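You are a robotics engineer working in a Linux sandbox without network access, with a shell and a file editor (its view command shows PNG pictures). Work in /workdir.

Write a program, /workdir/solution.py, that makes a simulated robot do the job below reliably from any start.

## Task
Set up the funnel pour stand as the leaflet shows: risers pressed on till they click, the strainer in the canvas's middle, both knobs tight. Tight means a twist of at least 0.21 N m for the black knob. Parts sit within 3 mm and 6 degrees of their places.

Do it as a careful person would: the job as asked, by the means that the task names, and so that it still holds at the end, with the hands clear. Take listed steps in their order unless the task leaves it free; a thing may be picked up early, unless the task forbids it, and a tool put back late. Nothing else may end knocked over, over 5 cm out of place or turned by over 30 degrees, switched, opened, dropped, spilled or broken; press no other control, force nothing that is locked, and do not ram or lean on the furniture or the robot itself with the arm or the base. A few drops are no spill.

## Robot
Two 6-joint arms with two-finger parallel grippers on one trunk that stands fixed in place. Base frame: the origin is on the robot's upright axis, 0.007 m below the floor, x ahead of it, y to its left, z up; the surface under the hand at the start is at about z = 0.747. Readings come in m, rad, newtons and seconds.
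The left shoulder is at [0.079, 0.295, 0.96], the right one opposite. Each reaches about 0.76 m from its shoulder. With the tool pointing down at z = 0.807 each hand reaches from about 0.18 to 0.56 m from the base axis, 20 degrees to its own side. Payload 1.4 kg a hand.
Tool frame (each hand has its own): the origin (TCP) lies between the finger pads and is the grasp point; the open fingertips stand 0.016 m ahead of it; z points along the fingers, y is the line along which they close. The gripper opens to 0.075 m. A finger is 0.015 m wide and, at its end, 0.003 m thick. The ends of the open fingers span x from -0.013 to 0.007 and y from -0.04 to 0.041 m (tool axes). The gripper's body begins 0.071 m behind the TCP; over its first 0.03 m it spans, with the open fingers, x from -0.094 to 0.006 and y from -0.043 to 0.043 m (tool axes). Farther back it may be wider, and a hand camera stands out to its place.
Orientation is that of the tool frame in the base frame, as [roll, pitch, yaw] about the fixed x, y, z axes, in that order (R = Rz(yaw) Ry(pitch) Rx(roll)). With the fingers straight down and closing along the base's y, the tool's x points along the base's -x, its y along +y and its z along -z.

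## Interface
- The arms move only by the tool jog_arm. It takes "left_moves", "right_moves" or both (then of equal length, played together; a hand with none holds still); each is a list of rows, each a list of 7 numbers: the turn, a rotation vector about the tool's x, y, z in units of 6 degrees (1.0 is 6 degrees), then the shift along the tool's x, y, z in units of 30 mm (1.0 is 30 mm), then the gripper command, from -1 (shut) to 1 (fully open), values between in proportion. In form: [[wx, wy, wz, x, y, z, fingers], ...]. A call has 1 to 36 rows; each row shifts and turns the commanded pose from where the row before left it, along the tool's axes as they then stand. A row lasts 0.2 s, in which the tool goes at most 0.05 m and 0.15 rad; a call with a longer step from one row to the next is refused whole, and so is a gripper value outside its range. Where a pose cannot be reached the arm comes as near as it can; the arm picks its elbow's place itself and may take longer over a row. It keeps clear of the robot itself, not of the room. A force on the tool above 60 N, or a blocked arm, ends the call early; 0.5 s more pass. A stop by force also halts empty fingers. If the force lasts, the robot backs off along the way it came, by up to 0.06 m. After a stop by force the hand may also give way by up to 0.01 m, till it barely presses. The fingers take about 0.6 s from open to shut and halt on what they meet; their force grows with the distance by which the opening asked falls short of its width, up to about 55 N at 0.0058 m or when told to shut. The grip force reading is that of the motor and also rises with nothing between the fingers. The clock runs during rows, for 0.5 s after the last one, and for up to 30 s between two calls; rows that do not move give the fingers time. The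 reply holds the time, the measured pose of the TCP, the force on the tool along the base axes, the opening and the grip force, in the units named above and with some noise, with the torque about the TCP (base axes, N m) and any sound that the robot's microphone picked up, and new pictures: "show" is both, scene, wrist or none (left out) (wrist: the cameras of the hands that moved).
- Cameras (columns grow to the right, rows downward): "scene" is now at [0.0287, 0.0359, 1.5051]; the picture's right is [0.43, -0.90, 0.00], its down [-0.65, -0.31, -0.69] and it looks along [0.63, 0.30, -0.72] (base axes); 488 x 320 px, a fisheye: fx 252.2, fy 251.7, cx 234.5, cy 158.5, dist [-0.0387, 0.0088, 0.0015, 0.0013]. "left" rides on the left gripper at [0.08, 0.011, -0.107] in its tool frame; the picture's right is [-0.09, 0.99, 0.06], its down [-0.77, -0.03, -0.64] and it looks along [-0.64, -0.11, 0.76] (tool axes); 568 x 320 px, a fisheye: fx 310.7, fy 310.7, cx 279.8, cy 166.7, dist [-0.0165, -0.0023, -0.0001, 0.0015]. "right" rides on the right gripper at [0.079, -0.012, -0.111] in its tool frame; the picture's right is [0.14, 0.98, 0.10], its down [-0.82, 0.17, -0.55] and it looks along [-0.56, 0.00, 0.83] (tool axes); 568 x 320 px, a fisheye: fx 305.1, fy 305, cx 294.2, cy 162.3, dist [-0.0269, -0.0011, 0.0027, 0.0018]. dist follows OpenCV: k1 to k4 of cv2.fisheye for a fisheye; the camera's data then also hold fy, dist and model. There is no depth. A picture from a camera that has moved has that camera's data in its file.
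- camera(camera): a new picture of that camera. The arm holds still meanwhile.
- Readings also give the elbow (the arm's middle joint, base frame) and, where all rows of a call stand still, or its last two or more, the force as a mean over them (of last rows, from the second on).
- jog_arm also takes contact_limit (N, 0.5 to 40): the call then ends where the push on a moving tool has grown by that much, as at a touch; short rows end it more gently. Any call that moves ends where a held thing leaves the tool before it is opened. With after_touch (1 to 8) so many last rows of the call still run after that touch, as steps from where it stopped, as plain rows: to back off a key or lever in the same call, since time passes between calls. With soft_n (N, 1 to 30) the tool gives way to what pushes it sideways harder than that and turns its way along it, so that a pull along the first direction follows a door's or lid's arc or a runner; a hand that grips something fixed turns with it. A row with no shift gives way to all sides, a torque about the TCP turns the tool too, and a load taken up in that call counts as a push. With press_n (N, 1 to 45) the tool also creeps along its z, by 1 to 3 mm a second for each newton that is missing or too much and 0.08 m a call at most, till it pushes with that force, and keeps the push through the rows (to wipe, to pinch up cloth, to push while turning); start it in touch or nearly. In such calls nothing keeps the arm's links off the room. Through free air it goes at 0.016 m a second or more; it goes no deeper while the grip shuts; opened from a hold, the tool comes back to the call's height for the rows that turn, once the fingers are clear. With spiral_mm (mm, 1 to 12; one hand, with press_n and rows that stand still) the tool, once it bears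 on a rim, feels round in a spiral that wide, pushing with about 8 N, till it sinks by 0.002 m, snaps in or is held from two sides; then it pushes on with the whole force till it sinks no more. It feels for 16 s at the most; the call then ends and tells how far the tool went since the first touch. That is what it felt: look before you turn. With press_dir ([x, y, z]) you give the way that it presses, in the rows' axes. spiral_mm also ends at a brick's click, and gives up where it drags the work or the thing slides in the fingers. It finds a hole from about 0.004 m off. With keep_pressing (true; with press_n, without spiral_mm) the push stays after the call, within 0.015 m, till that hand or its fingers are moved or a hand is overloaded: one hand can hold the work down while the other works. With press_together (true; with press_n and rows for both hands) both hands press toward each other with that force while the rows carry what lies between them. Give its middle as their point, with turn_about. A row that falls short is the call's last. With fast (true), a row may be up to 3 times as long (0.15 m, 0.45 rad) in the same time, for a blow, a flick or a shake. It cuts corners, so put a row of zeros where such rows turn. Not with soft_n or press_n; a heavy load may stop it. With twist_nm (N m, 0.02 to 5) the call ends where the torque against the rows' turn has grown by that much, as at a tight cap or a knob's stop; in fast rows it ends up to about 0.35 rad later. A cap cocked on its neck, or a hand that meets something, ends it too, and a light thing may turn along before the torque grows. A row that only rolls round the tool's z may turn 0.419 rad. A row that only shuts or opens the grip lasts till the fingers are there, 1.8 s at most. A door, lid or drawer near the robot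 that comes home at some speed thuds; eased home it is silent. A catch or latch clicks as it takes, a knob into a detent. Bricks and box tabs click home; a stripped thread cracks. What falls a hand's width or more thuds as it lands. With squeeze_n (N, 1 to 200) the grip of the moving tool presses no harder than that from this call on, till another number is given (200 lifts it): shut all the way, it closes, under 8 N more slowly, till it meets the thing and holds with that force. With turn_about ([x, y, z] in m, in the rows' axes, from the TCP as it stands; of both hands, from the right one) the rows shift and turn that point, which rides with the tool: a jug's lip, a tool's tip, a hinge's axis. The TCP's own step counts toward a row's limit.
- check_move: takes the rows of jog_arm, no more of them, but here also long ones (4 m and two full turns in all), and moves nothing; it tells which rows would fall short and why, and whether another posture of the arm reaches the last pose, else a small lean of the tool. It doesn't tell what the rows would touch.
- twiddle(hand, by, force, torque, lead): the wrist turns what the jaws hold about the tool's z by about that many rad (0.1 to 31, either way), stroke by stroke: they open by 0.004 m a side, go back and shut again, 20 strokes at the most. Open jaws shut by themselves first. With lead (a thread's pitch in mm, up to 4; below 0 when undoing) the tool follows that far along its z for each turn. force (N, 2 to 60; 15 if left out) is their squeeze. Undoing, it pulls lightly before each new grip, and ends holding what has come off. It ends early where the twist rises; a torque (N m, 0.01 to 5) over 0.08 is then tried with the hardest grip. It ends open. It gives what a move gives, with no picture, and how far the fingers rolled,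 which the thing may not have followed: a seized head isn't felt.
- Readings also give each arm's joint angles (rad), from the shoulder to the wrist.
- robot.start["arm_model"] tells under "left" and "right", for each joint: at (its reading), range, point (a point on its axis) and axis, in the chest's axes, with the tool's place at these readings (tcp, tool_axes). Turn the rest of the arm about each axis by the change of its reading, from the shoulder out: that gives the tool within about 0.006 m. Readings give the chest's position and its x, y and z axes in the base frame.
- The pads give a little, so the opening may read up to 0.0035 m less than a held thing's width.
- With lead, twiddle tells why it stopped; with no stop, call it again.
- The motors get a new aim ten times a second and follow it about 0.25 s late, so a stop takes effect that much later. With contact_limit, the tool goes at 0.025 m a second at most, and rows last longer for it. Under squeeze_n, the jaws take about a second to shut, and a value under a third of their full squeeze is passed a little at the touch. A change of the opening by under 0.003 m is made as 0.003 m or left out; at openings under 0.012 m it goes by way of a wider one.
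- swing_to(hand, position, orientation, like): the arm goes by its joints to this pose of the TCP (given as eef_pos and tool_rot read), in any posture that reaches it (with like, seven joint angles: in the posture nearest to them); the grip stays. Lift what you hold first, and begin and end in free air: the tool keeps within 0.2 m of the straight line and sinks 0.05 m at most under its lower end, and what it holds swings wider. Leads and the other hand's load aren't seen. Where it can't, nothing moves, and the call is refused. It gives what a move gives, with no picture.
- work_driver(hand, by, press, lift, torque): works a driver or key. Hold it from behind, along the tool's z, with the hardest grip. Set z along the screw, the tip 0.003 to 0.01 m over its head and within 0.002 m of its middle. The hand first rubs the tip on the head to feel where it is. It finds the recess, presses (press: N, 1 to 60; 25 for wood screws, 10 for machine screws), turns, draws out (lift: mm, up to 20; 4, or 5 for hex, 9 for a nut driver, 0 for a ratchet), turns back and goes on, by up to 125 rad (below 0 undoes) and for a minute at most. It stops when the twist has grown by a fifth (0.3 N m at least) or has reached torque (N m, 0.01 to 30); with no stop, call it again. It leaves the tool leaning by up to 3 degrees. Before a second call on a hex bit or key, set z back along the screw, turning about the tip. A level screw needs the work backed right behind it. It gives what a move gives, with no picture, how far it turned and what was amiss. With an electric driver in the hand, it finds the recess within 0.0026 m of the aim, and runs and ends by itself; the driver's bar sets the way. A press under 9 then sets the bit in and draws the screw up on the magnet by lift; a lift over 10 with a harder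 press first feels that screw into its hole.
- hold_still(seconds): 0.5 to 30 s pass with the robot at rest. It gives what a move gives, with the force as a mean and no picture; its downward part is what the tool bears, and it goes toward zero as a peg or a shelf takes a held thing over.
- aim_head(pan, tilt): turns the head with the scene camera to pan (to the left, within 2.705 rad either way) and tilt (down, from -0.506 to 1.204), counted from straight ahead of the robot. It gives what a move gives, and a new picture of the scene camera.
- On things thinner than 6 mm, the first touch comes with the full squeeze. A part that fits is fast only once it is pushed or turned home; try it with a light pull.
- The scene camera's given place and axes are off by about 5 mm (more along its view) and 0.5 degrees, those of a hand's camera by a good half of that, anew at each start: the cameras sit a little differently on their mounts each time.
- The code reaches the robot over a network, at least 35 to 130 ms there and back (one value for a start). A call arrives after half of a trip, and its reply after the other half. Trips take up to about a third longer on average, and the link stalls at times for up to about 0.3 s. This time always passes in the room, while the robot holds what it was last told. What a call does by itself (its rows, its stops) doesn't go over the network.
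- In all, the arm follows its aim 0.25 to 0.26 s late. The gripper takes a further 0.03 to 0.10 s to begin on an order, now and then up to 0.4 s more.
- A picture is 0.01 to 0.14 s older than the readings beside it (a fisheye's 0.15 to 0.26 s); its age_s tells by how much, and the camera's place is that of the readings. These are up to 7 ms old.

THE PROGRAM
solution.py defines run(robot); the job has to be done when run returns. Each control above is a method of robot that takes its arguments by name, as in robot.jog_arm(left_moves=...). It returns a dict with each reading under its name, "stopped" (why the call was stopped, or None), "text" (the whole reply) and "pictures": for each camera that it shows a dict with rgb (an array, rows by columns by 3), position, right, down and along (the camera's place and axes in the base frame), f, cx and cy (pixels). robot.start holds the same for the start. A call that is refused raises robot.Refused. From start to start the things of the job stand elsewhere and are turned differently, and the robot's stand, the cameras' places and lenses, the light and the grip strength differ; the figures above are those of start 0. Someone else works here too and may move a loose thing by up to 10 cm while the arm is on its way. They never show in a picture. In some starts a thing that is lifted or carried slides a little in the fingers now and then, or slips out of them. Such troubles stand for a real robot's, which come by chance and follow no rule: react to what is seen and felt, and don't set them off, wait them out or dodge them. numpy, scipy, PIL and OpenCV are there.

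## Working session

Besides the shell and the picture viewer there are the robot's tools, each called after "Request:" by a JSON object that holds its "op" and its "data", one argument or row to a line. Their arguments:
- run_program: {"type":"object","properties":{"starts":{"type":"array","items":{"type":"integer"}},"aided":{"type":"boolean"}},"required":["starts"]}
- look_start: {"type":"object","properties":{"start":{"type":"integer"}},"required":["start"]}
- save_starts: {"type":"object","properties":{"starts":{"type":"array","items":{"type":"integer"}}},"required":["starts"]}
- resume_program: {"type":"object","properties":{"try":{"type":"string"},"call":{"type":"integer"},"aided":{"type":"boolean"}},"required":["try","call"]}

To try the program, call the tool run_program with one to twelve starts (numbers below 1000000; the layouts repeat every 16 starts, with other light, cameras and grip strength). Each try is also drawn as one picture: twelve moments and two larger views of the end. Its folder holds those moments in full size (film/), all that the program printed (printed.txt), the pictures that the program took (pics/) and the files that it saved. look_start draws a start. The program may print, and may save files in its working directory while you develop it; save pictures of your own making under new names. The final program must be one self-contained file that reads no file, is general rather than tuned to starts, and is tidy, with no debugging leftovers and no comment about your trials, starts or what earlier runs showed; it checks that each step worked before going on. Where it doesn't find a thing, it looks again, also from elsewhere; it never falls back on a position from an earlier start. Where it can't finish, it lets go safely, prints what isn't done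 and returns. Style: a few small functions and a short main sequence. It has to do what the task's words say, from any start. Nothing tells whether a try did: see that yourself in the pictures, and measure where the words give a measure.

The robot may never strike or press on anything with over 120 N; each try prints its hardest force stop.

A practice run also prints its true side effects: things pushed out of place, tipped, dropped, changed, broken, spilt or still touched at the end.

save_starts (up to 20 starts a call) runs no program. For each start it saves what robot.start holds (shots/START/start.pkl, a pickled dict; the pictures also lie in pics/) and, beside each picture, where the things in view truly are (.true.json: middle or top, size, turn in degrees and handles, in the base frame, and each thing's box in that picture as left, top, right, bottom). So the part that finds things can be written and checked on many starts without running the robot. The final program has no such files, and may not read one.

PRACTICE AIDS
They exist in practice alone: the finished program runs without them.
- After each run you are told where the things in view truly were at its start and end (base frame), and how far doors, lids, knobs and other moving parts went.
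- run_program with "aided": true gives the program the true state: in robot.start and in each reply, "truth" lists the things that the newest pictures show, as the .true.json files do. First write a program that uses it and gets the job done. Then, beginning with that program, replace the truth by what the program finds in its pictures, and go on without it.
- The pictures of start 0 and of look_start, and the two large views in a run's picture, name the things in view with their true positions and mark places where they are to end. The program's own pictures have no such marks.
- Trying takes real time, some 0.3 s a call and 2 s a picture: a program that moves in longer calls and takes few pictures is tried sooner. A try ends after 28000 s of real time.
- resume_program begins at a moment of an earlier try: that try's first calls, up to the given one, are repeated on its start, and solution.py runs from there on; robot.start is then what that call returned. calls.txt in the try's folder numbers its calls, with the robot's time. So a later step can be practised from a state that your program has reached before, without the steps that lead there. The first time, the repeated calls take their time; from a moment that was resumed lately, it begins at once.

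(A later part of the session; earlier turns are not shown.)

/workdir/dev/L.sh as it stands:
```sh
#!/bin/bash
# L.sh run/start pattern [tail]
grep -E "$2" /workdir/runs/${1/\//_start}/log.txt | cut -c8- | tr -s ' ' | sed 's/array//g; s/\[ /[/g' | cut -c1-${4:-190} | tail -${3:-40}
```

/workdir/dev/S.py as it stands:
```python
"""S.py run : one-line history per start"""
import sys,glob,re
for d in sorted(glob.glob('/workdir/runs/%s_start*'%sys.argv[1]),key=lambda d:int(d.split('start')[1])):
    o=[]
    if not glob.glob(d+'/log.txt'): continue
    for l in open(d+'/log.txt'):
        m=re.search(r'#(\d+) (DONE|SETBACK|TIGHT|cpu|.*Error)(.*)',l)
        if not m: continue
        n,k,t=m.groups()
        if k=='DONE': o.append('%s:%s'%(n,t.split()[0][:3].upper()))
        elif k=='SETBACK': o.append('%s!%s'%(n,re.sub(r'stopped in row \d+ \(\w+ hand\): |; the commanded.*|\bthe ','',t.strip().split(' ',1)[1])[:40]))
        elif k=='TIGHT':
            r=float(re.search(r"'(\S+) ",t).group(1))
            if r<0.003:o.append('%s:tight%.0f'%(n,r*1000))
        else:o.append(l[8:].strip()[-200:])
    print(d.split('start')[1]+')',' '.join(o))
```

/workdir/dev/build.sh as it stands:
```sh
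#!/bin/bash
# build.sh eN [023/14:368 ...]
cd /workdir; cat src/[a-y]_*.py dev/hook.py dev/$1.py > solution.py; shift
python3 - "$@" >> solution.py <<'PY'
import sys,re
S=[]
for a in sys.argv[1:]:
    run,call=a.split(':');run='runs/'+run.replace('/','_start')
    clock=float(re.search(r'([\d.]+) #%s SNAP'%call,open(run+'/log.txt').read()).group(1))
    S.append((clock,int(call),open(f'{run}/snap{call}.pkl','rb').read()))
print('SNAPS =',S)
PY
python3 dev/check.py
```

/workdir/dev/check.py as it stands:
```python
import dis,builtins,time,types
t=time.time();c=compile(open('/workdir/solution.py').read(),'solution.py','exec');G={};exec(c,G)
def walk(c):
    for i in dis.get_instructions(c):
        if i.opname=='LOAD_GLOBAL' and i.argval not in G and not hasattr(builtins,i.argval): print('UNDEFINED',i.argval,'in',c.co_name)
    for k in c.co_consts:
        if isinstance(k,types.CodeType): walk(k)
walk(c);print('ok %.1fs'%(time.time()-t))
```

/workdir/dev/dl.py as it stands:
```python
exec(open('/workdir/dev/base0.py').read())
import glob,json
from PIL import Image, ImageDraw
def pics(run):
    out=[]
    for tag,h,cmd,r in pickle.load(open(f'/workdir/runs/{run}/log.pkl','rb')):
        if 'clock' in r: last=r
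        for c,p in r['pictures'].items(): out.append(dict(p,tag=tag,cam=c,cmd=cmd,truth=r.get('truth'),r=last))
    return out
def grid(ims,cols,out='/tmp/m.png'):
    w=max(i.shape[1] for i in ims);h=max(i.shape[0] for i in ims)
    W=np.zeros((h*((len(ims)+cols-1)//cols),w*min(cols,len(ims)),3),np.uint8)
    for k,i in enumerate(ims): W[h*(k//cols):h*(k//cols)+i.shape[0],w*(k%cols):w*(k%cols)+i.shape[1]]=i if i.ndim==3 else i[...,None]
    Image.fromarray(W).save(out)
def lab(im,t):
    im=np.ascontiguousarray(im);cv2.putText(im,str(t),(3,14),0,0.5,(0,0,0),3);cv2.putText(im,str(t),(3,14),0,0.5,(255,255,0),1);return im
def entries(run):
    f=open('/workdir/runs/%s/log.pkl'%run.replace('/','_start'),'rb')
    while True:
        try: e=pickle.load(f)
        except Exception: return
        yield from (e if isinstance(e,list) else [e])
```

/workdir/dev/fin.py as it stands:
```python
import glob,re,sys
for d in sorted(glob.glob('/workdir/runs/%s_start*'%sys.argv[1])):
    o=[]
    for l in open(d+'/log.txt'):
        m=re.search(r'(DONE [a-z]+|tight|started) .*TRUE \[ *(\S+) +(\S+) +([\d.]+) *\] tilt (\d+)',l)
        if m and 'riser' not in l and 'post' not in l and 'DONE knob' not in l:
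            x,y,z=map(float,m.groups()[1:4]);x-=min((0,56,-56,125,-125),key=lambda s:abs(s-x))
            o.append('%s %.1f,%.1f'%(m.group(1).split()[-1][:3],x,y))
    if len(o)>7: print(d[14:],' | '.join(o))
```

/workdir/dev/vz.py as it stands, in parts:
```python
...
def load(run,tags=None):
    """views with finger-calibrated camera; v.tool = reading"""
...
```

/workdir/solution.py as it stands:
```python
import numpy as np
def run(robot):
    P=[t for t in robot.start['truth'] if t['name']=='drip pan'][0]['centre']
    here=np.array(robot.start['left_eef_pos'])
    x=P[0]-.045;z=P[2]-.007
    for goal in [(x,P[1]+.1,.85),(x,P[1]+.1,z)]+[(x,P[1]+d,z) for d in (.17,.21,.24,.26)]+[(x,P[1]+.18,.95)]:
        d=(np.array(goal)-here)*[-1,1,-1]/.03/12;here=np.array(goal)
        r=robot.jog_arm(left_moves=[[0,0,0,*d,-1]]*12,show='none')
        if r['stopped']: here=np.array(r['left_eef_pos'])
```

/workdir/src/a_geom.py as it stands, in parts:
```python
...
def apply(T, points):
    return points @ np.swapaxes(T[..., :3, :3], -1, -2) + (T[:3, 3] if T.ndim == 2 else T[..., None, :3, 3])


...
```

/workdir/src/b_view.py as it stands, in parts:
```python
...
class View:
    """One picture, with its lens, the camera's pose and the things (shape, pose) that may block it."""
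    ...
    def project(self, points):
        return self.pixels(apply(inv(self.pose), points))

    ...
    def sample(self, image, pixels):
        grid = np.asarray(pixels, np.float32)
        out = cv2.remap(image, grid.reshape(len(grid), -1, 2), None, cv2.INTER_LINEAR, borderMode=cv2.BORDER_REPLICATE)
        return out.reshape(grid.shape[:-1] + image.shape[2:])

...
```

```bash
cd /workdir && python3 - <<'E'
import glob,json,collections
C=collections.defaultdict(set);P=collections.defaultdict(dict)
for f in glob.glob('/workdir/shots/*/pics/*.true.json'):
    d=json.load(open(f));s=int(f.split('/')[3])
    for t in (d if isinstance(d,list) else d.get('things',d.get('truth',[]))):
        C[t['name'],int(round(t.get('tilt',0)/10))*10].add(s)
        if t['name']=='drip pan':P[s%16][s]=(*t['centre'][:2],t['yaw'])
for k in sorted(C):print(k,len(C[k]),sorted(C[k]) if len(C[k])<9 else '')
for k in sorted(P):print(k,set(P[k].values()))
E
```

```text
('black knob', 0) 76 
('drip pan', 0) 76 
('funnel stand', 0) 6 [11, 21, 7005, 500023, 500030, 500037]
('oak bridge', 0) 76 
('pink strainer', 0) 76 
('primed canvas', 0) 76 
('purple funnel', 0) 76 
('square post', 90) 76 
('teal funnel', 0) 72 
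('teal funnel', 70) 4 [0, 16, 7008, 500032]
('white funnel', 0) 72 
('white funnel', 70) 4 [3, 19, 7011, 500035]
('wooden rest', 0) 6 [13, 29, 34, 7002, 7013, 7018]
('wooden trestle', 0) 67 
('yellow riser', 90) 76 
0 {(0.502, 0.194, -89.0)}
1 {(0.449, -0.011, -84.0)}
2 {(0.591, 0.04, 88.0)}
3 {(0.42, 0.065, -91.0)}
4 {(0.543, -0.017, 83.0)}
5 {(0.45, 0.048, -83.0)}
6 {(0.497, 0.251, -73.0)}
7 {(0.558, -0.061, -79.0)}
8 {(0.538, -0.104, -88.0)}
9 {(0.556, 0.032, -74.0)}
10 {(0.562, 0.045, -77.0)}
11 {(0.4, 0.108, -87.0)}
12 {(0.555, -0.07, -90.0)}
13 {(0.454, 0.026, 90.0)}
14 {(0.458, 0.031, 76.0)}
15 {(0.47, 0.082, -97.0)}
```

```bash
cd /workdir && cat > /tmp/leaf.py <<'E'
exec(open('/workdir/dev/vz.py').read())
ims=[];done=set()
for d in sorted(glob.glob('/workdir/runs/05[6-8]_start*'))[::-1]:
    run=d.split('/')[-1];k=int(run[9:])%16
    if k in done:continue
    done.add(k);best=(0,None)
    for e in entries(run):
        if 'pose' not in e:continue
        T=dict(e['things'])['leaflet']
        if T is None:continue
        u,w=np.meshgrid(np.linspace(.21,-.21,420),np.linspace(.62,0,190))
        pts=apply(T,np.stack([-.067+.134*w,u,.265*w],-1))
        c=apply(inv(e['pose']),pts[::40,::60].reshape(-1,3))
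        vis=(c[:,2]>0)&(abs(np.arctan2(c[:,0],c[:,2]))<.85)&(np.arctan2(c[:,1],c[:,2])>-.5)&(np.arctan2(c[:,1],c[:,2])<.2)
        s=vis.mean()**2/norm(c,axis=1).mean()
        if s>best[0]:best=(s,e,pts)
    s,e,pts=best;v=View(e['r']['pictures'][e['k']['camera']]);v.pose=e['pose']
    ims.append(lab(v.sample(v.rgb,v.project(pts)).astype(np.uint8),run))
grid(ims,4)
E
python3 /tmp/leaf.py
```

```text
(no output)
```

View /tmp/m.png

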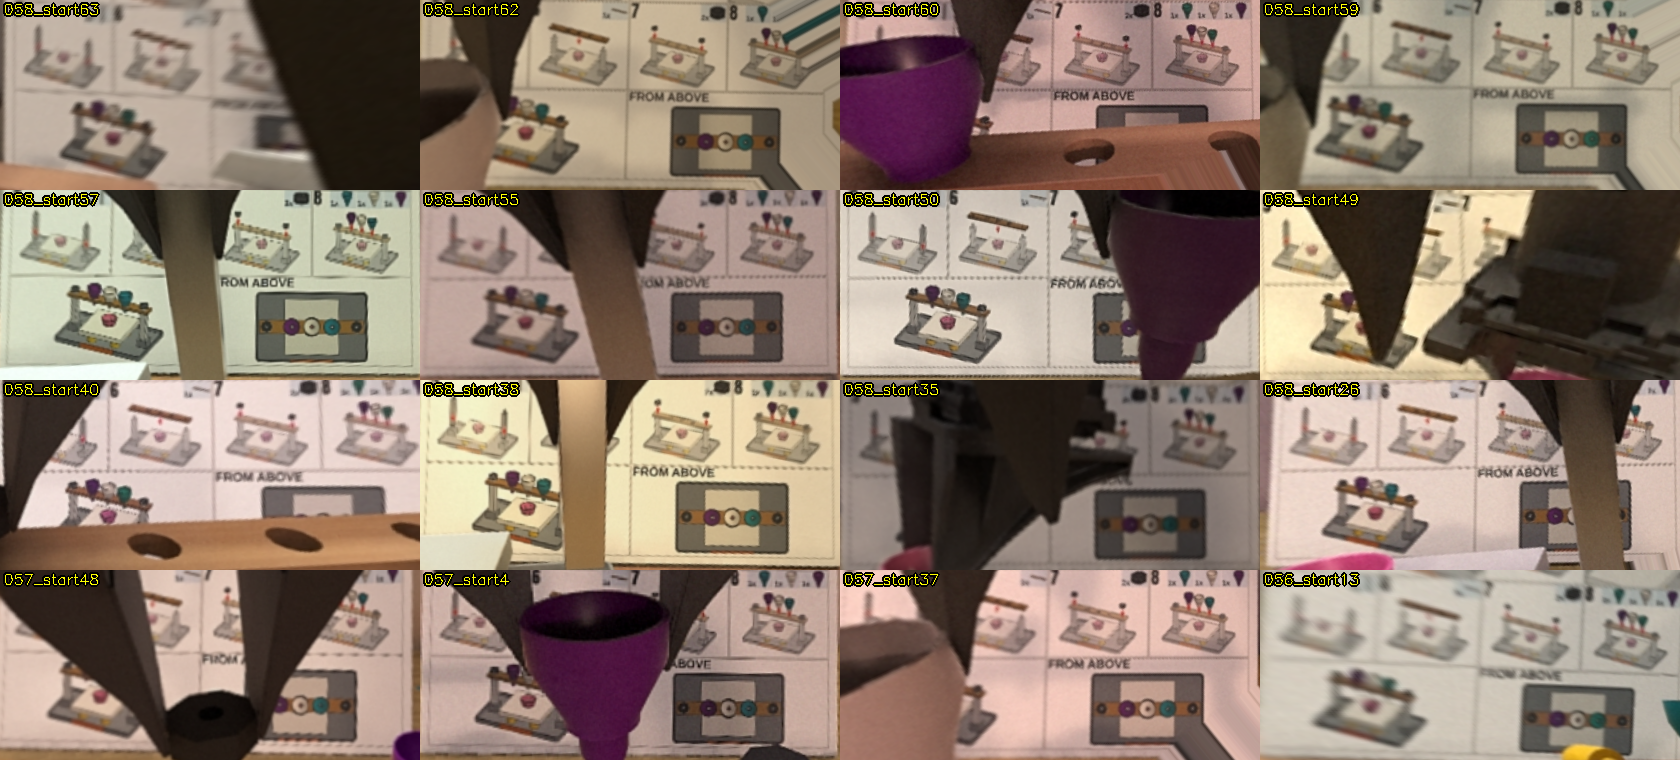

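```bash
cd /workdir && dev/build.sh full && cp -r src /tmp/src_bak9 && df -h /workdir | tail -1
```

```text
ok 1.6s
/dev/vda        252G   19G   63G  23% /
```

Request:
{"op": "run_program", "data": {
  "starts": [64,65,66,67,68,69,70,71,72,74,75,77],
  "aided": true
}}

```text
start 64: the program ran to its end; ended at 4037 s after 2250 calls; force stops 0; side effects: none; picture: runs/066_start64/film.png
truly, at the start (base frame, m): drip pan middle [0.502, 0.194, 0.764], turned -89.0 degrees; primed canvas middle [0.49, 0.463, 0.792], turned 92.0 degrees; pink strainer middle [0.385, -0.297, 0.759], turned 6.0 degrees; square post middle [0.297, 0.467, 0.757], turned 98.0 degrees; square post middle [0.368, 0.439, 0.757], turned 109.0 degrees; oak bridge middle [0.304, 0.207, 0.766], turned 100.0 degrees; purple funnel middle [0.641, -0.045, 0.78], turned 94.0 degrees; white funnel middle [0.32, -0.197, 0.78], turned -167.0 degrees; teal funnel middle [0.505, -0.093, 0.762], turned 132.0 degrees; yellow riser middle [0.426, -0.023, 0.762], turned 141.0 degrees; yellow riser middle [0.395, -0.203, 0.762], turned 76.0 degrees; yellow riser middle [0.287, -0.062, 0.762], turned -94.0 degrees; yellow riser middle [0.486, -0.21, 0.762], turned -49.0 degrees; black knob middle [0.3, 0.02, 0.755], turned -145.0 degrees; black knob middle [0.346, -0.016, 0.755], turned 168.0 degrees; wooden trestle middle [0.304, 0.207, 0.754], turned -90.0 degrees
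truly, at the end (base frame, m): drip pan middle [0.502, 0.194, 0.764], turned -90.0 degrees; primed canvas middle [0.502, 0.195, 0.793], turned 91.0 degrees; pink strainer middle [0.503, 0.195, 0.814], turned 138.0 degrees; square post middle [0.502, 0.319, 0.825], turned -90.0 degrees; square post middle [0.503, 0.069, 0.825], turned -90.0 degrees; oak bridge middle [0.503, 0.194, 0.885], turned -90.0 degrees; purple funnel middle [0.504, 0.249, 0.895], turned 136.0 degrees; white funnel middle [0.358, 0.141, 0.78], turned 20.0 degrees; teal funnel middle [0.505, -0.093, 0.762], turned 132.0 degrees; black knob middle [0.503, 0.069, 0.898], turned 6.0 degrees; black knob middle [0.502, 0.319, 0.898], turned -131.0 degrees; wooden rest middle [0.462, 0.486, 0.772], turned -100.0 degrees; wooden trestle middle [0.303, 0.207, 0.754], turned -90.0 degrees
truly, parts that move: white box lid flap turns from 90 (shut) to 0 (open) degrees: 0 at the start, 0 to 0 on the way, 0 at the end
Not finished: the white funnel isn't in its place. Not in place: teal funnel, white funnel.

start 65: the program ran to its end; ended at 3151 s after 1756 calls; force stops 0; side effects: none; picture: runs/066_start65/film.png
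truly, at the start (base frame, m): drip pan middle [0.449, -0.011, 0.755], turned -84.0 degrees; primed canvas middle [0.558, 0.295, 0.783], turned -59.0 degrees; pink strainer middle [0.336, -0.405, 0.75], turned -5.0 degrees; square post middle [0.231, 0.208, 0.748], turned 91.0 degrees; square post middle [0.433, 0.294, 0.748], turned 85.0 degrees; oak bridge middle [0.292, 0.024, 0.757], turned 94.0 degrees; purple funnel middle [0.457, -0.293, 0.771], turned 121.0 degrees; white funnel middle [0.362, -0.317, 0.771], turned -126.0 degrees; teal funnel middle [0.279, -0.271, 0.771], turned -99.0 degrees; yellow riser middle [0.674, -0.313, 0.753], turned 117.0 degrees; yellow riser middle [0.378, -0.241, 0.753], turned 19.0 degrees; yellow riser middle [0.615, -0.202, 0.753], turned 173.0 degrees; yellow riser middle [0.321, -0.166, 0.753], turned -106.0 degrees; black knob middle [0.279, -0.438, 0.746], turned -90.0 degrees; black knob middle [0.468, -0.424, 0.746], turned -11.0 degrees; wooden trestle middle [0.292, 0.024, 0.745], turned -86.0 degrees
truly, at the end (base frame, m): drip pan middle [0.449, -0.011, 0.755], turned -84.0 degrees; primed canvas middle [0.449, -0.011, 0.785], turned -83.0 degrees; pink strainer middle [0.448, -0.01, 0.806], turned -115.0 degrees; square post middle [0.435, 0.114, 0.817], turned -86.0 degrees; square post middle [0.463, -0.135, 0.817], turned 94.0 degrees; oak bridge middle [0.449, -0.01, 0.876], turned 96.0 degrees; purple funnel middle [0.443, 0.046, 0.886], turned -10.0 degrees; white funnel middle [0.449, -0.01, 0.886], turned -5.0 degrees; teal funnel middle [0.456, -0.065, 0.886], turned 119.0 degrees; black knob middle [0.463, -0.135, 0.889], turned -10.0 degrees; black knob middle [0.436, 0.114, 0.889], turned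 54.0 degrees; white box lid flap middle [0.331, 0.804, 0.739], turned to 0.0 degrees (shut 90.0, open 0.0)
truly, parts that move: white box lid flap turns from 90 (shut) to 0 (open) degrees: 0 at the start, 0 to 0 on the way, 0 at the end
The stand is set up.

start 66: the program ran to its end; ended at 3599 s after 2014 calls; force stops 0; side effects: none; picture: runs/066_start66/film.png
truly, at the start (base frame, m): drip pan middle [0.591, 0.04, 0.766], turned 88.0 degrees; primed canvas middle [0.595, 0.316, 0.794], turned 83.0 degrees; pink strainer middle [0.535, -0.452, 0.762], turned 41.0 degrees; square post middle [0.399, 0.198, 0.759], turned 81.0 degrees; square post middle [0.538, 0.314, 0.759], turned 81.0 degrees; oak bridge middle [0.416, -0.071, 0.768], turned 76.0 degrees; purple funnel middle [0.41, -0.302, 0.782], turned 19.0 degrees; white funnel middle [0.723, -0.313, 0.782], turned -8.0 degrees; teal funnel middle [0.341, -0.282, 0.782], turned -96.0 degrees; yellow riser middle [0.504, -0.305, 0.764], turned 62.0 degrees; yellow riser middle [0.7, -0.214, 0.764], turned -128.0 degrees; yellow riser middle [0.499, -0.378, 0.764], turned -177.0 degrees; yellow riser middle [0.405, -0.43, 0.764], turned -156.0 degrees; black knob middle [0.518, -0.212, 0.757], turned -149.0 degrees; black knob middle [0.325, -0.182, 0.757], turned -24.0 degrees; wooden trestle middle [0.43, -0.064, 0.756], turned -96.0 degrees
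truly, at the end (base frame, m): drip pan middle [0.591, 0.04, 0.766], turned 88.0 degrees; primed canvas middle [0.59, 0.041, 0.796], turned 88.0 degrees; pink strainer middle [0.591, 0.041, 0.817], turned 91.0 degrees; square post middle [0.596, 0.165, 0.828], turned -5.0 degrees; square post middle [0.585, -0.085, 0.828], turned 85.0 degrees; oak bridge middle [0.591, 0.04, 0.887], turned 87.0 degrees; purple funnel middle [0.588, -0.017, 0.897], turned 61.0 degrees; white funnel middle [0.591, 0.04, 0.897], turned -64.0 degrees; teal funnel middle [0.594, 0.097, 0.897], turned -105.0 degrees; black knob middle [0.585, -0.085, 0.9], turned -19.0 degrees; black knob middle [0.596, 0.165, 0.9], turned 99.0 degrees
The stand is set up.

start 67: the program ran to its end; ended at 2827 s after 1566 calls; force stops 0; side effects: none; picture: runs/066_start67/film.png
truly, at the start (base frame, m): drip pan middle [0.42, 0.065, 0.758], turned -91.0 degrees; primed canvas middle [0.39, 0.366, 0.786], turned 74.0 degrees; pink strainer middle [0.333, -0.188, 0.753], turned 27.0 degrees; square post middle [0.276, 0.373, 0.751], turned 85.0 degrees; square post middle [0.326, 0.339, 0.751], turned 93.0 degrees; oak bridge middle [0.27, 0.049, 0.76], turned 90.0 degrees; purple funnel middle [0.353, -0.327, 0.774], turned 63.0 degrees; white funnel middle [0.382, -0.223, 0.755], turned 123.0 degrees; teal funnel middle [0.287, -0.41, 0.774], turned -154.0 degrees; yellow riser middle [0.264, -0.163, 0.756], turned 139.0 degrees; yellow riser middle [0.547, -0.182, 0.756], turned -159.0 degrees; yellow riser middle [0.264, -0.326, 0.756], turned -143.0 degrees; yellow riser middle [0.439, -0.393, 0.756], turned -80.0 degrees; black knob middle [0.238, -0.245,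 0.749], turned 111.0 degrees; black knob middle [0.6, -0.343, 0.749], turned 137.0 degrees; wooden trestle middle [0.27, 0.049, 0.748], turned -90.0 degrees
truly, at the end (base frame, m): drip pan middle [0.42, 0.065, 0.758], turned -91.0 degrees; primed canvas middle [0.42, 0.066, 0.787], turned -2.0 degrees; pink strainer middle [0.421, 0.066, 0.808], turned -158.0 degrees; square post middle [0.423, 0.19, 0.819], turned -94.0 degrees; square post middle [0.418, -0.061, 0.819], turned 88.0 degrees; oak bridge middle [0.42, 0.064, 0.879], turned 89.0 degrees; purple funnel middle [0.421, 0.12, 0.889], turned 180.0 degrees; white funnel middle [0.419, 0.064, 0.889], turned 75.0 degrees; teal funnel middle [0.42, 0.008, 0.889], turned -95.0 degrees; black knob middle [0.423, 0.19, 0.892], turned -132.0 degrees; black knob middle [0.419, -0.061, 0.892], turned -13.0 degrees; wooden rest middle [0.397, 0.361, 0.766], turned -107.0 degrees; white box lid flap middle [0.344, 0.86, 0.742], turned to 0.0 degrees (shut 90.0, open 0.0)
truly, parts that move: white box lid flap turns from 90 (shut) to 0 (open) degrees: 0 at the start, 0 to 0 on the way, 0 at the end
The stand is set up.

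start 68: the program ran to its end; ended at 3141 s after 1688 calls; force stops 0; side effects: none; picture: runs/066_start68/film.png
truly, at the start (base frame, m): drip pan middle [0.543, -0.017, 0.75], turned 83.0 degrees; primed canvas middle [0.704, 0.252, 0.778], turned -161.0 degrees; pink strainer middle [0.307, -0.466, 0.746], turned -124.0 degrees; square post middle [0.363, 0.271, 0.743], turned 63.0 degrees; square post middle [0.486, 0.334, 0.743], turned 70.0 degrees; oak bridge middle [0.376, -0.089, 0.752], turned -78.0 degrees; purple funnel middle [0.624, -0.238, 0.766], turned -16.0 degrees; white funnel middle [0.467, -0.29, 0.766], turned 77.0 degrees; teal funnel middle [0.694, -0.446, 0.766], turned -32.0 degrees; yellow riser middle [0.34, -0.362, 0.748], turned -14.0 degrees; yellow riser middle [0.375, -0.471, 0.748], turned 127.0 degrees; yellow riser middle [0.649, -0.344, 0.748], turned -115.0 degrees; yellow riser middle [0.363, -0.271, 0.748], turned -116.0 degrees; black knob middle [0.457, -0.21, 0.741], turned 65.0 degrees; black knob middle [0.42, -0.352, 0.741], turned 145.0 degrees; wooden trestle middle [0.373, -0.072, 0.74], turned -85.0 degrees
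truly, at the end (base frame, m): drip pan middle [0.542, -0.017, 0.75], turned 83.0 degrees; primed canvas middle [0.542, -0.016, 0.78], turned 173.0 degrees; pink strainer middle [0.542, -0.016, 0.801], turned 76.0 degrees; square post middle [0.558, 0.107, 0.812], turned -10.0 degrees; square post middle [0.526, -0.141, 0.812], turned 80.0 degrees; oak bridge middle [0.541, -0.016, 0.871], turned -97.0 degrees; purple funnel middle [0.534, -0.071, 0.881], turned -116.0 degrees; white funnel middle [0.54, -0.016, 0.881], turned -174.0 degrees; teal funnel middle [0.547, 0.04, 0.881], turned 31.0 degrees; black knob middle [0.525, -0.141, 0.884], turned -90.0 degrees; black knob middle [0.558, 0.107, 0.884], turned -72.0 degrees
The stand is set up.

start 69: the program ran to its end; ended at 2931 s after 1689 calls; force stops 0; side effects: none; picture: runs/066_start69/film.png
truly, at the start (base frame, m): drip pan middle [0.45, 0.049, 0.752], turned -83.0 degrees; primed canvas middle [0.511, 0.386, 0.78], turned 164.0 degrees; pink strainer middle [0.347, -0.363, 0.748], turned -39.0 degrees; square post middle [0.224, 0.36, 0.745], turned 76.0 degrees; square post middle [0.348, 0.323, 0.745], turned 47.0 degrees; oak bridge middle [0.276, 0.05, 0.754], turned 94.0 degrees; purple funnel middle [0.252, -0.397, 0.768], turned -138.0 degrees; white funnel middle [0.224, -0.216, 0.768], turned 18.0 degrees; teal funnel middle [0.581, -0.23, 0.768], turned 170.0 degrees; yellow riser middle [0.332, -0.298, 0.75], turned 49.0 degrees; yellow riser middle [0.204, -0.012, 0.75], turned 64.0 degrees; yellow riser middle [0.203, -0.306, 0.75], turned -150.0 degrees; yellow riser middle [0.331, -0.167, 0.75], turned 153.0 degrees; black knob middle [0.257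, -0.141, 0.743], turned -47.0 degrees; black knob middle [0.193, -0.105, 0.743], turned 54.0 degrees; wooden trestle middle [0.273, 0.068, 0.742], turned -91.0 degrees
truly, at the end (base frame, m): drip pan middle [0.45, 0.049, 0.752], turned -83.0 degrees; primed canvas middle [0.451, 0.048, 0.782], turned 96.0 degrees; pink strainer middle [0.45, 0.048, 0.803], turned 87.0 degrees; square post middle [0.435, 0.173, 0.814], turned -86.0 degrees; square post middle [0.465, -0.076, 0.814], turned 94.0 degrees; oak bridge middle [0.451, 0.049, 0.873], turned 97.0 degrees; purple funnel middle [0.444, 0.105, 0.883], turned 128.0 degrees; white funnel middle [0.451, 0.048, 0.883], turned 103.0 degrees; teal funnel middle [0.458, -0.006, 0.883], turned -165.0 degrees; black knob middle [0.465, -0.076, 0.886], turned 34.0 degrees; black knob middle [0.435, 0.173, 0.886], turned 10.0 degrees; wooden rest middle [0.498, 0.363, 0.76], turned -103.0 degrees; white box lid flap middle [0.334, 0.86, 0.736], turned to 0.0 degrees (shut 90.0, open 0.0)
truly, parts that move: white box lid flap turns from 90 (shut) to 0 (open) degrees: 0 at the start, 0 to 0 on the way, 0 at the end
The stand is set up.

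start 70: the program ran to its end; ended at 3522 s after 1864 calls; force stops 0; side effects: none; picture: runs/066_start70/film.png
truly, at the start (base frame, m): drip pan middle [0.497, 0.251, 0.755], turned -73.0 degrees; primed canvas middle [0.429, 0.474, 0.783], turned 162.0 degrees; pink strainer middle [0.337, 0.158, 0.751], turned 151.0 degrees; square post middle [0.255, 0.431, 0.748], turned 124.0 degrees; square post middle [0.328, 0.46, 0.748], turned 106.0 degrees; oak bridge middle [0.242, 0.217, 0.757], turned 96.0 degrees; purple funnel middle [0.432, -0.133, 0.771], turned 145.0 degrees; white funnel middle [0.303, -0.143, 0.771], turned 90.0 degrees; teal funnel middle [0.319, 0.26, 0.771], turned -114.0 degrees; yellow riser middle [0.498, -0.251, 0.753], turned -39.0 degrees; yellow riser middle [0.269, 0.014, 0.753], turned -21.0 degrees; yellow riser middle [0.345, -0.058, 0.753], turned 179.0 degrees; yellow riser middle [0.645, -0.116, 0.753], turned 124.0 degrees; black knob middle [0.346, -0.215, 0.746], turned 56.0 degrees; black knob middle [0.627, -0.218, 0.746], turned 22.0 degrees; wooden trestle middle [0.23, 0.219, 0.745], turned -82.0 degrees
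truly, at the end (base frame, m): drip pan middle [0.497, 0.251, 0.755], turned -73.0 degrees; primed canvas middle [0.497, 0.251, 0.785], turned 108.0 degrees; pink strainer middle [0.498, 0.251, 0.806], turned 154.0 degrees; square post middle [0.46, 0.37, 0.817], turned -75.0 degrees; square post middle [0.534, 0.132, 0.817], turned 15.0 degrees; oak bridge middle [0.498, 0.251, 0.876], turned 107.0 degrees; purple funnel middle [0.481, 0.305, 0.886], turned 139.0 degrees; white funnel middle [0.499, 0.251, 0.886], turned 3.0 degrees; teal funnel middle [0.515, 0.197, 0.886], turned 135.0 degrees; black knob middle [0.534, 0.132, 0.889], turned -14.0 degrees; black knob middle [0.461, 0.37, 0.889], turned -161.0 degrees; wooden rest middle [0.421, 0.476, 0.763], turned -91.0 degrees; wooden trestle middle [0.23, 0.219, 0.745], turned -82.0 degrees
The stand is set up.

start 71: the program ran to its end; ended at 3617 s after 2054 calls; force stops 0; side effects: none; picture: runs/066_start71/film.png
truly, at the start (base frame, m): drip pan middle [0.558, -0.061, 0.757], turned -79.0 degrees; primed canvas middle [0.666, 0.205, 0.785], turned 89.0 degrees; pink strainer middle [0.35, -0.337, 0.753], turned -108.0 degrees; square post middle [0.418, 0.196, 0.75], turned 93.0 degrees; square post middle [0.531, 0.243, 0.75], turned 71.0 degrees; oak bridge middle [0.373, -0.093, 0.759], turned 96.0 degrees; purple funnel middle [0.516, -0.508, 0.773], turned -156.0 degrees; white funnel middle [0.726, -0.514, 0.773], turned 167.0 degrees; teal funnel middle [0.513, -0.421, 0.773], turned 135.0 degrees; yellow riser middle [0.485, -0.35, 0.755], turned 63.0 degrees; yellow riser middle [0.418, -0.521, 0.755], turned -104.0 degrees; yellow riser middle [0.69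, -0.257, 0.755], turned 108.0 degrees; yellow riser middle [0.44, -0.25, 0.755], turned -90.0 degrees; black knob middle [0.762, -0.432, 0.748], turned -148.0 degrees; black knob middle [0.426, -0.336, 0.748], turned -18.0 degrees; wooden trestle middle [0.365, -0.104, 0.747], turned -95.0 degrees
truly, at the end (base frame, m): drip pan middle [0.566, -0.056, 0.757], turned -79.0 degrees; primed canvas middle [0.566, -0.057, 0.787], turned 101.0 degrees; pink strainer middle [0.567, -0.056, 0.808], turned 150.0 degrees; square post middle [0.543, 0.067, 0.819], turned -81.0 degrees; square post middle [0.589, -0.179, 0.819], turned 8.0 degrees; oak bridge middle [0.567, -0.055, 0.878], turned 101.0 degrees; purple funnel middle [0.557, -0.001, 0.888], turned 12.0 degrees; white funnel middle [0.566, -0.055, 0.888], turned -148.0 degrees; teal funnel middle [0.576, -0.11, 0.888], turned -75.0 degrees; black knob middle [0.543, 0.067, 0.891], turned -128.0 degrees; black knob middle [0.589, -0.179, 0.891], turned 143.0 degrees
The stand is set up.

start 72: the program ran to its end; ended at 3081 s after 1701 calls; force stops 0; side effects: none; picture: runs/066_start72/film.png
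truly, at the start (base frame, m): drip pan middle [0.538, -0.104, 0.761], turned -88.0 degrees; primed canvas middle [0.577, 0.169, 0.789], turned 61.0 degrees; pink strainer middle [0.262, -0.434, 0.757], turned -8.0 degrees; square post middle [0.345, 0.198, 0.754], turned 72.0 degrees; square post middle [0.454, 0.172, 0.754], turned 44.0 degrees; oak bridge middle [0.36, -0.025, 0.763], turned 90.0 degrees; purple funnel middle [0.635, -0.41, 0.777], turned -163.0 degrees; white funnel middle [0.329, -0.442, 0.777], turned -25.0 degrees; teal funnel middle [0.433, -0.563, 0.777], turned 68.0 degrees; yellow riser middle [0.463, -0.305, 0.759], turned -171.0 degrees; yellow riser middle [0.317, -0.326, 0.759], turned -103.0 degrees; yellow riser middle [0.297, -0.228, 0.759], turned -160.0 degrees; yellow riser middle [0.38, -0.499, 0.759], turned -92.0 degrees; black knob middle [0.267, -0.532, 0.752], turned -85.0 degrees; black knob middle [0.615, -0.476, 0.752], turned -141.0 degrees; wooden trestle middle [0.367, -0.044, 0.751], turned -88.0 degrees
truly, at the end (base frame, m): drip pan middle [0.536, -0.103, 0.761], turned -89.0 degrees; primed canvas middle [0.536, -0.104, 0.791], turned 92.0 degrees; pink strainer middle [0.537, -0.104, 0.812], turned -104.0 degrees; square post middle [0.533, 0.021, 0.823], turned -91.0 degrees; square post middle [0.54, -0.228, 0.823], turned 90.0 degrees; oak bridge middle [0.537, -0.104, 0.882], turned 92.0 degrees; purple funnel middle [0.536, -0.047, 0.892], turned -128.0 degrees; white funnel middle [0.538, -0.103, 0.892], turned -171.0 degrees; teal funnel middle [0.54, -0.161, 0.892], turned -161.0 degrees; yellow riser middle [0.495, -0.146, 0.772], turned -3.0 degrees; yellow riser middle [0.579, -0.144, 0.772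], turned 143.0 degrees; black knob middle [0.54, -0.228, 0.895], turned -170.0 degrees; black knob middle [0.534, 0.021, 0.895], turned -114.0 degrees; white box right lid wing middle [0.422, 0.805, 0.745], turned to 0.0 degrees (shut 90.0, open 0.0)
truly, parts that move: white box right lid wing turns from 90 (shut) to 0 (open) degrees: 0 at the start, 0 to 0 on the way, 0 at the end
The stand is set up.

start 74: the program ran to its end; ended at 3535 s after 1978 calls; force stops 0; side effects: none; picture: runs/066_start74/film.png
truly, at the start (base frame, m): drip pan middle [0.562, 0.045, 0.763], turned -77.0 degrees; primed canvas middle [0.524, 0.308, 0.791], turned 154.0 degrees; pink strainer middle [0.361, -0.388, 0.759], turned 162.0 degrees; square post middle [0.293, 0.295, 0.756], turned 88.0 degrees; square post middle [0.372, 0.342, 0.756], turned 78.0 degrees; oak bridge middle [0.34, 0.035, 0.765], turned 102.0 degrees; purple funnel middle [0.467, -0.296, 0.779], turned 180.0 degrees; white funnel middle [0.479, -0.376, 0.779], turned -49.0 degrees; teal funnel middle [0.704, -0.355, 0.779], turned 154.0 degrees; yellow riser middle [0.67, -0.213, 0.761], turned 55.0 degrees; yellow riser middle [0.351, -0.223, 0.761], turned -176.0 degrees; yellow riser middle [0.458, -0.206, 0.761], turned -100.0 degrees; yellow riser middle [0.412, -0.24, 0.761], turned 44.0 degrees; black knob middle [0.533, -0.382, 0.754], turned -92.0 degrees; wooden trestle middle [0.328, 0.023, 0.753], turned -93.0 degrees; funnel stand middle [0.592, -0.26, 0.764], turned -69.0 degrees
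truly, at the end (base frame, m): drip pan middle [0.562, 0.045, 0.763], turned -77.0 degrees; primed canvas middle [0.562, 0.046, 0.793], turned 103.0 degrees; pink strainer middle [0.562, 0.046, 0.814], turned 131.0 degrees; square post middle [0.534, 0.167, 0.825], turned -79.0 degrees; square post middle [0.59, -0.077, 0.825], turned 10.0 degrees; oak bridge middle [0.562, 0.046, 0.884], turned 103.0 degrees; purple funnel middle [0.551, 0.1, 0.894], turned 27.0 degrees; white funnel middle [0.563, 0.045, 0.894], turned -57.0 degrees; teal funnel middle [0.575, -0.01, 0.894], turned -148.0 degrees; black knob middle [0.591, -0.077, 0.897], turned 66.0 degrees; black knob middle [0.535, 0.167, 0.897], turned -30.0 degrees; white box lid flap middle [0.332, 0.824, 0.747], turned to 0.0 degrees (shut 90.0, open 0.0)
truly, parts that move: white box lid flap turns from 90 (shut) to 0 (open) degrees: 0 at the start, 0 to 0 on the way, 0 at the end; white box right lid wing turns from 90 (shut) to 0 (open) degrees: 0 at the start, 0 to 0 on the way, 0 at the end
The stand is set up.

start 75: the program ran to its end; ended at 2963 s after 1654 calls; force stops 0; side effects: none; picture: runs/066_start75/film.png
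truly, at the start (base frame, m): drip pan middle [0.4, 0.108, 0.748], turned -87.0 degrees; primed canvas middle [0.421, 0.383, 0.776], turned -73.0 degrees; pink strainer middle [0.608, -0.076, 0.744], turned 9.0 degrees; square post middle [0.271, 0.455, 0.741], turned 95.0 degrees; square post middle [0.339, 0.372, 0.741], turned 67.0 degrees; oak bridge middle [0.249, 0.152, 0.75], turned 96.0 degrees; purple funnel middle [0.684, -0.239, 0.764], turned 61.0 degrees; white funnel middle [0.597, -0.271, 0.764], turned 69.0 degrees; teal funnel middle [0.391, -0.309, 0.764], turned 156.0 degrees; yellow riser middle [0.227, -0.249, 0.746], turned 167.0 degrees; yellow riser middle [0.354, -0.215, 0.746], turned -54.0 degrees; yellow riser middle [0.3, -0.267, 0.746], turned -93.0 degrees; yellow riser middle [0.578, -0.141, 0.746], turned 125.0 degrees; black knob middle [0.375, -0.124, 0.739], turned 169.0 degrees; black knob middle [0.265, -0.145, 0.739], turned -38.0 degrees; wooden trestle middle [0.25, 0.158, 0.738], turned -85.0 degrees
truly, at the end (base frame, m): drip pan middle [0.4, 0.108, 0.748], turned -87.0 degrees; primed canvas middle [0.402, 0.107, 0.778], turned -87.0 degrees; pink strainer middle [0.401, 0.107, 0.799], turned -5.0 degrees; square post middle [0.407, -0.016, 0.81], turned 91.0 degrees; square post middle [0.395, 0.232, 0.81], turned -88.0 degrees; oak bridge middle [0.401, 0.108, 0.869], turned 93.0 degrees; purple funnel middle [0.399, 0.164, 0.879], turned 127.0 degrees; white funnel middle [0.402, 0.108, 0.879], turned 165.0 degrees; teal funnel middle [0.405, 0.053, 0.879], turned -24.0 degrees; black knob middle [0.407, -0.016, 0.882], turned -39.0 degrees; black knob middle [0.395, 0.232, 0.882], turned 77.0 degrees; wooden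 rest middle [0.415, 0.395, 0.756], turned -79.0 degrees
The stand is set up.

start 77: the program ran to its end; ended at 2768 s after 1521 calls; force stops 0; side effects: none; picture: runs/066_start77/film.png
truly, at the start (base frame, m): drip pan middle [0.454, 0.026, 0.753], turned 90.0 degrees; primed canvas middle [0.447, 0.299, 0.781], turned 157.0 degrees; pink strainer middle [0.417, -0.364, 0.748], turned -3.0 degrees; square post middle [0.235, 0.307, 0.746], turned 90.0 degrees; square post middle [0.324, 0.354, 0.746], turned 51.0 degrees; oak bridge middle [0.282, 0.082, 0.755], turned 82.0 degrees; purple funnel middle [0.234, -0.371, 0.769], turned -70.0 degrees; white funnel middle [0.282, -0.45, 0.769], turned -6.0 degrees; teal funnel middle [0.588, -0.267, 0.769], turned 159.0 degrees; yellow riser middle [0.381, -0.259, 0.751], turned 99.0 degrees; yellow riser middle [0.231, -0.295, 0.751], turned 11.0 degrees; yellow riser middle [0.605, -0.168, 0.751], turned -114.0 degrees; yellow riser middle [0.249, -0.199, 0.751], turned 29.0 degrees; black knob middle [0.287, -0.364, 0.744], turned -8.0 degrees; black knob middle [0.296, -0.178, 0.744], turned 123.0 degrees; wooden rest middle [0.456, 0.304, 0.761], turned -106.0 degrees
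truly, at the end (base frame, m): drip pan middle [0.453, 0.026, 0.753], turned 90.0 degrees; primed canvas middle [0.453, 0.026, 0.782], turned 90.0 degrees; pink strainer middle [0.452, 0.026, 0.803], turned -126.0 degrees; square post middle [0.452, -0.099, 0.815], turned 87.0 degrees; square post middle [0.454, 0.151, 0.815], turned -93.0 degrees; oak bridge middle [0.453, 0.025, 0.874], turned 90.0 degrees; purple funnel middle [0.453, -0.031, 0.884], turned 37.0 degrees; white funnel middle [0.453, 0.026, 0.884], turned -11.0 degrees; teal funnel middle [0.453, 0.082, 0.884], turned 172.0 degrees; black knob middle [0.452, -0.099, 0.887], turned -19.0 degrees; black knob middle [0.454, 0.151, 0.887], turned -86.0 degrees; white box lid flap middle [0.369, 0.835, 0.737], turned to 0.0 degrees (shut 90.0, open 0.0)
truly, parts that move: white box lid flap turns from 90 (shut) to 0 (open) degrees: 0 at the start, 0 to 0 on the way, 0 at the end
The stand is set up.
```

```bash
cd /workdir; python3 dev/fin.py 066; python3 dev/S.py 066 | cut -c1-420; dev/L.sh 066/64 "white|gripped|at grasp" 44 190
```

```text
066_start65 can 0.0,0.0 | str -1.1,-0.9 | bri 0.0,0.0 | sta 1.5,-2.2 | tig -0.8,-0.9 | tig -0.4,-1.0 | pur -1.4,-1.0 | whi -1.0,0.1 | tea -1.6,1.3
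066_start66 can 1.0,1.0 | str 1.0,0.0 | bri 0.0,0.0 | sta 1.1,0.4 | tig -0.1,1.6 | tig 0.0,1.4 | pur -1.1,1.0 | whi -0.0,0.0 | tea 1.1,-1.0
066_start67 can 0.0,0.0 | str -1.0,1.0 | bri 0.0,0.0 | sta -2.0,0.8 | tig 1.0,-0.8 | tig 0.0,0.8 | pur 1.0,0.0 | whi 1.0,-1.0 | tea 1.0,1.0
066_start68 can 1.0,0.1 | str 0.0,-0.0 | bri 0.0,-0.0 | sta 0.0,-0.8 | tig 0.0,0.8 | tig 0.0,-0.8 | pur 0.6,0.2 | whi 0.9,1.1 | tea 1.2,2.0
066_start69 can 1.1,0.9 | str 1.1,0.9 | bri 0.0,0.0 | sta -1.0,0.9 | tig 0.1,0.2 | tig 1.0,0.6 | pur -0.2,1.9 | whi 1.1,0.9 | tea -0.4,1.2
066_start70 can 0.0,0.0 | str -0.7,1.2 | bri 0.0,0.0 | sta -1.0,1.8 | tig -0.6,-0.3 | tig -0.1,1.5 | pur 0.0,1.4 | whi 0.6,1.9 | tea 0.9,1.4
066_start71 can 0.0,0.0 | str 0.0,0.0 | bri 0.0,0.0 | sta 0.9,-2.1 | tig 0.1,1.9 | tig 0.1,-0.9 | pur 0.3,1.7 | whi 0.2,1.0 | tea -1.1,-0.5
066_start72 can 1.0,-0.0 | str 1.0,1.0 | bri -0.0,0.0 | sta -2.0,0.9 | tig -0.1,-1.8 | tig 0.0,-1.2 | pur 0.0,1.0 | whi 0.0,1.0 | tea 2.1,3.0
066_start74 can -1.0,0.2 | str -1.0,0.2 | bri -1.0,0.2 | sta 0.2,-0.2 | tig 0.1,1.1 | tig 0.2,-0.2 | pur -0.1,1.7 | whi 0.2,1.0 | tea 0.5,0.3
066_start75 can 1.1,1.9 | str 1.1,0.9 | bri -0.9,1.1 | sta -0.9,-0.5 | tig -0.1,1.5 | tig -0.8,0.5 | pur 0.1,2.9 | whi 0.1,1.0 | tea -0.8,2.1
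066_start77 can 0.0,0.0 | str 1.0,1.0 | bri -1.0,0.0 | sta 2.0,-2.0 | tig 0.0,2.0 | tig 0.0,-1.0 | pur -1.0,0.0 | whi -0.0,0.0 | tea 0.0,0.0
64) 168:RIS 284:RIS 387:RIS 472:RIS 490!held thing left tool 515!held thing left tool 537:tight-4 618:CAN 734:STR 831:POS 923:POS 1002:BRI 1079:KNO 1268:KNO 1551:PUR 1955!funnel white funnel isn't to be found 2052!funnel white funnel isn't to be found 2086:tight-2 2089:tight2 2149!funnel white funnel isn't to be found 2183:tight-3 2186:tight2 2212!funnel no hand can bring white funnel to 2223!funnel no hand can bring
65) 212:RIS 345:RIS 448:RIS 581:RIS 622:CAN 670:STR 779:POS 877:POS 956:BRI 1030:KNO 1430:KNO 1635:PUR 1695:WHI 1754:TEA 1756 cpu 274 MB 221
66) 205:RIS 342:RIS 433:RIS 558:RIS 649:CAN 717:STR 775:POS 810:tight1 888:POS 960:BRI 1049:KNO 1417:KNO 1798:PUR 1913:WHI 2012:TEA 2014 cpu 260 MB 237
67) 211:RIS 232!fingers missed riser 329:RIS 445:RIS 560:RIS 604:CAN 652:STR 717:POS 848:POS 974:BRI 1079:KNO 1255:KNO 1437:PUR 1510:WHI 1564:TEA 1566 cpu 273 MB 194
68) 168:RIS 261:RIS 346:RIS 468:RIS 517:CAN 579:STR 635:POS 726:POS 795:BRI 922:KNO 1156:KNO 1516:PUR 1598:WHI 1686:TEA 1688 cpu 220 MB 194
69) 191:RIS 302:RIS 428:RIS 573:RIS 613:CAN 689:STR 750:POS 853:POS 916:BRI 995:KNO 1352:KNO 1539:PUR 1617:WHI 1687:TEA 1689 cpu 248 MB 287
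70) 238:RIS 370:RIS 476:RIS 487!riser isn't where it was seen 498!riser isn't where it was seen 509!riser isn't where it was seen 520!riser isn't where it was seen 531!riser isn't where it was seen 542!riser isn't where it was seen 734:RIS 781:CAN 821:STR 940:POS 980!post isn't where it was seen 1047:POS 1104:BRI 1236:KNO 1439:KNO 1738:PUR 1813:WHI 1862:TEA 1864 cpu 370 MB 195
71) 198:RIS 315:RIS 413:RIS 546:RIS 594:CAN 638:STR 792:POS 904:POS 970:BRI 1059:KNO 1498:KNO 1877:PUR 1973:WHI 2052:TEA 2054 cpu 235 MB 232
72) 193:RIS 287:RIS 419:RIS 542:RIS 597:CAN 660:STR 721:POS 779:POS 859:BRI 936:KNO 1332:KNO 1556:PUR 1618:WHI 1699:TEA 1701 cpu 234 MB 200
74) 193:RIS 336:RIS 421:RIS 539:RIS 586:CAN 627:STR 816:POS 888:POS 949:BRI 1092:KNO 1136!held thing left tool 1461:KNO 1837:PUR 1915:WHI 1976:TEA 1978 cpu 266 MB 224
75) 250:RIS 354:RIS 431!riser isn't where it was seen 506:RIS 598:RIS 651:CAN 702:STR 804:POS 872:POS 955:BRI 1023:KNO 1194:KNO 1522:PUR 1588:WHI 1652:TEA 1654 cpu 242 MB 194
77) 129!riser isn't where it was seen 192:RIS 276:RIS 392:RIS 475:RIS 520:CAN 596:STR 656:POS 724:POS 782:BRI 862:KNO 1216:KNO 1403:PUR 1467:WHI 1519:TEA 1521 cpu 229 MB 197
#2121 hunt white funnel [0.3 0.2 0.7] 0.168 [0.4 0.3 0.7]
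#2124 hunt white funnel [0.3 -0. 0.7] 0.209 [0.4 0.1 0.7]
#2127 hunt white funnel [0.6 0.2 0.7] 0.271 [0.7 0.1 0.7]
#2130 hunt white funnel [0.6 -0. 0.7] 0.241 [0.7 0. 0.7]
#2133 hunt white funnel [0.3 -0.2 0.7] 0.145 [0.4 -0.4 0.8]
#2136 hunt white funnel [0.6 -0.2 0.7] 0.159 [0.7 -0.3 0.8]
#2139 hunt white funnel [0.3 0.5 0.7] 0.162 [0.2 0.5 0.8]
#2142 hunt white funnel [0.6 0.5 0.7] 0.178 [0.5 0.3 0.8]
#2146 locate white funnel 0.212 (([6.2, 28.7, 0. ]), ([0., 0., 1.]))
#2149 locate white funnel 0.216 (([-13.8, 7.7, 0.6]), ([0., 0., 1.]))
#2149 SETBACK white funnel the white funnel isn't to be found
#2157 hunt white funnel [0.6 0.2 0.7] 0.247 [0.7 0.1 0.7]
#2160 hunt white funnel [0.3 0.2 0.7] 0.191 [0.2 0.1 0.8]
#2163 hunt white funnel [0.6 -0. 0.7] 0.277 [0.6 0.1 0.7]
#2166 hunt white funnel [0.3 -0. 0.7] 0.194 [0.4 0.1 0.7]
#2169 hunt white funnel [0.6 0.5 0.7] 0.172 [0.6 0.3 0.7]
#2172 hunt white funnel [0.3 0.5 0.7] 0.177 [0.4 0.3 0.8]
#2176 hunt white funnel [0.6 -0.2 0.7] 0.183 [0.6 -0.3 0.8]
#2179 hunt white funnel [0.3 -0.2 0.7] 0.112 [0.4 -0.4 0.8]
#2182 locate white funnel 0.212 (([19.5, 33.3, -8.8]), ([-0.6, -0.7, 0.3]))
#2185 locate white funnel 0.299 (([-104.6, 22.5, -8.4]), ([-0. , 1. , 0.3]))
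#2188 hunt white funnel [0.6 -0. 0.7] 0.236 [0.5 0.1 0.7]
#2191 hunt white funnel [0.6 0.2 0.7] 0.240 [0.7 0.2 0.7]
#2194 hunt white funnel [0.3 -0. 0.7] 0.199 [0.2 -0. 0.8]
#2197 hunt white funnel [0.3 0.2 0.7] 0.425 [0.4 0.1 0.8]
#2200 hunt white funnel [0.6 -0.2 0.7] 0.166 [0.7 -0.3 0.8]
#2203 hunt white funnel [0.3 -0.2 0.7] 0.203 [0.4 -0.4 0.8]
#2206 hunt white funnel [0.6 0.5 0.7] 0.195 [0.6 0.4 0.7]
#2209 hunt white funnel [0.3 0.5 0.7] 0.149 [0.2 0.7 0.7]
#2212 locate white funnel 0.374 (([1.3, -0.4, -1. ]), ([-0., 0., -1.]))
#2212 plan white funnel take [7.4 0.3] put [21.7 0.2] total inf spot 0 arm 0 grip 0 inf [-0.9 -0.1 -0.5] [0. -0.9 0.5] [0.5 0.2 0.9]
#2212 SETBACK white funnel no hand can bring the white funnel to its place
#2220 locate white funnel 0.359 (([-1.4, 0.3, 0.1]), ([-0., 0., -1.]))
#2223 locate white funnel 0.372 (([-0.2, -0.3, 0.5]), ([-0., 0., -1.]))
#2223 plan white funnel take [7. 1.9] put [21.7 0.2] total inf spot 0 arm 0 grip 0 inf [-0.9 0. -0.5] [0. -0.9 0.5] [0.5 0.2 0.9]
#2223 SETBACK white funnel no hand can bring the white funnel to its place
#2231 locate white funnel 0.358 (([-0.7, 1.5, -0.4]), ([0., -0., -1.]))
#2234 locate white funnel 0.320 (([1.3, -2.8, 1.4]), ([-0., -0., -1.]))
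#2234 plan white funnel take [8.9 2.4] put [21.7 0.2] total inf spot 0 arm 0 grip 0 inf [-0.9 -0. -0.5] [0. -0.9 0.5] [0.5 0.2 0.9]
#2234 SETBACK white funnel no hand can bring the white funnel to its place
#2242 locate white funnel 0.373 (([-1.8, 2. , -1.4]), ([-0., 0., -1.]))
#2245 locate white funnel 0.314 (([2.4, -1.8, 0.9]), ([-0., -0., -1.]))
#2245 plan white funnel take [6.8 0.9] put [21.7 0.2] total inf spot 0 arm 0 grip 0 inf [-0.9 -0. -0.5] [0. -0.9 0.5] [0.5 0.2 0.9]
#2245 SETBACK white funnel no hand can bring the white funnel to its place
```

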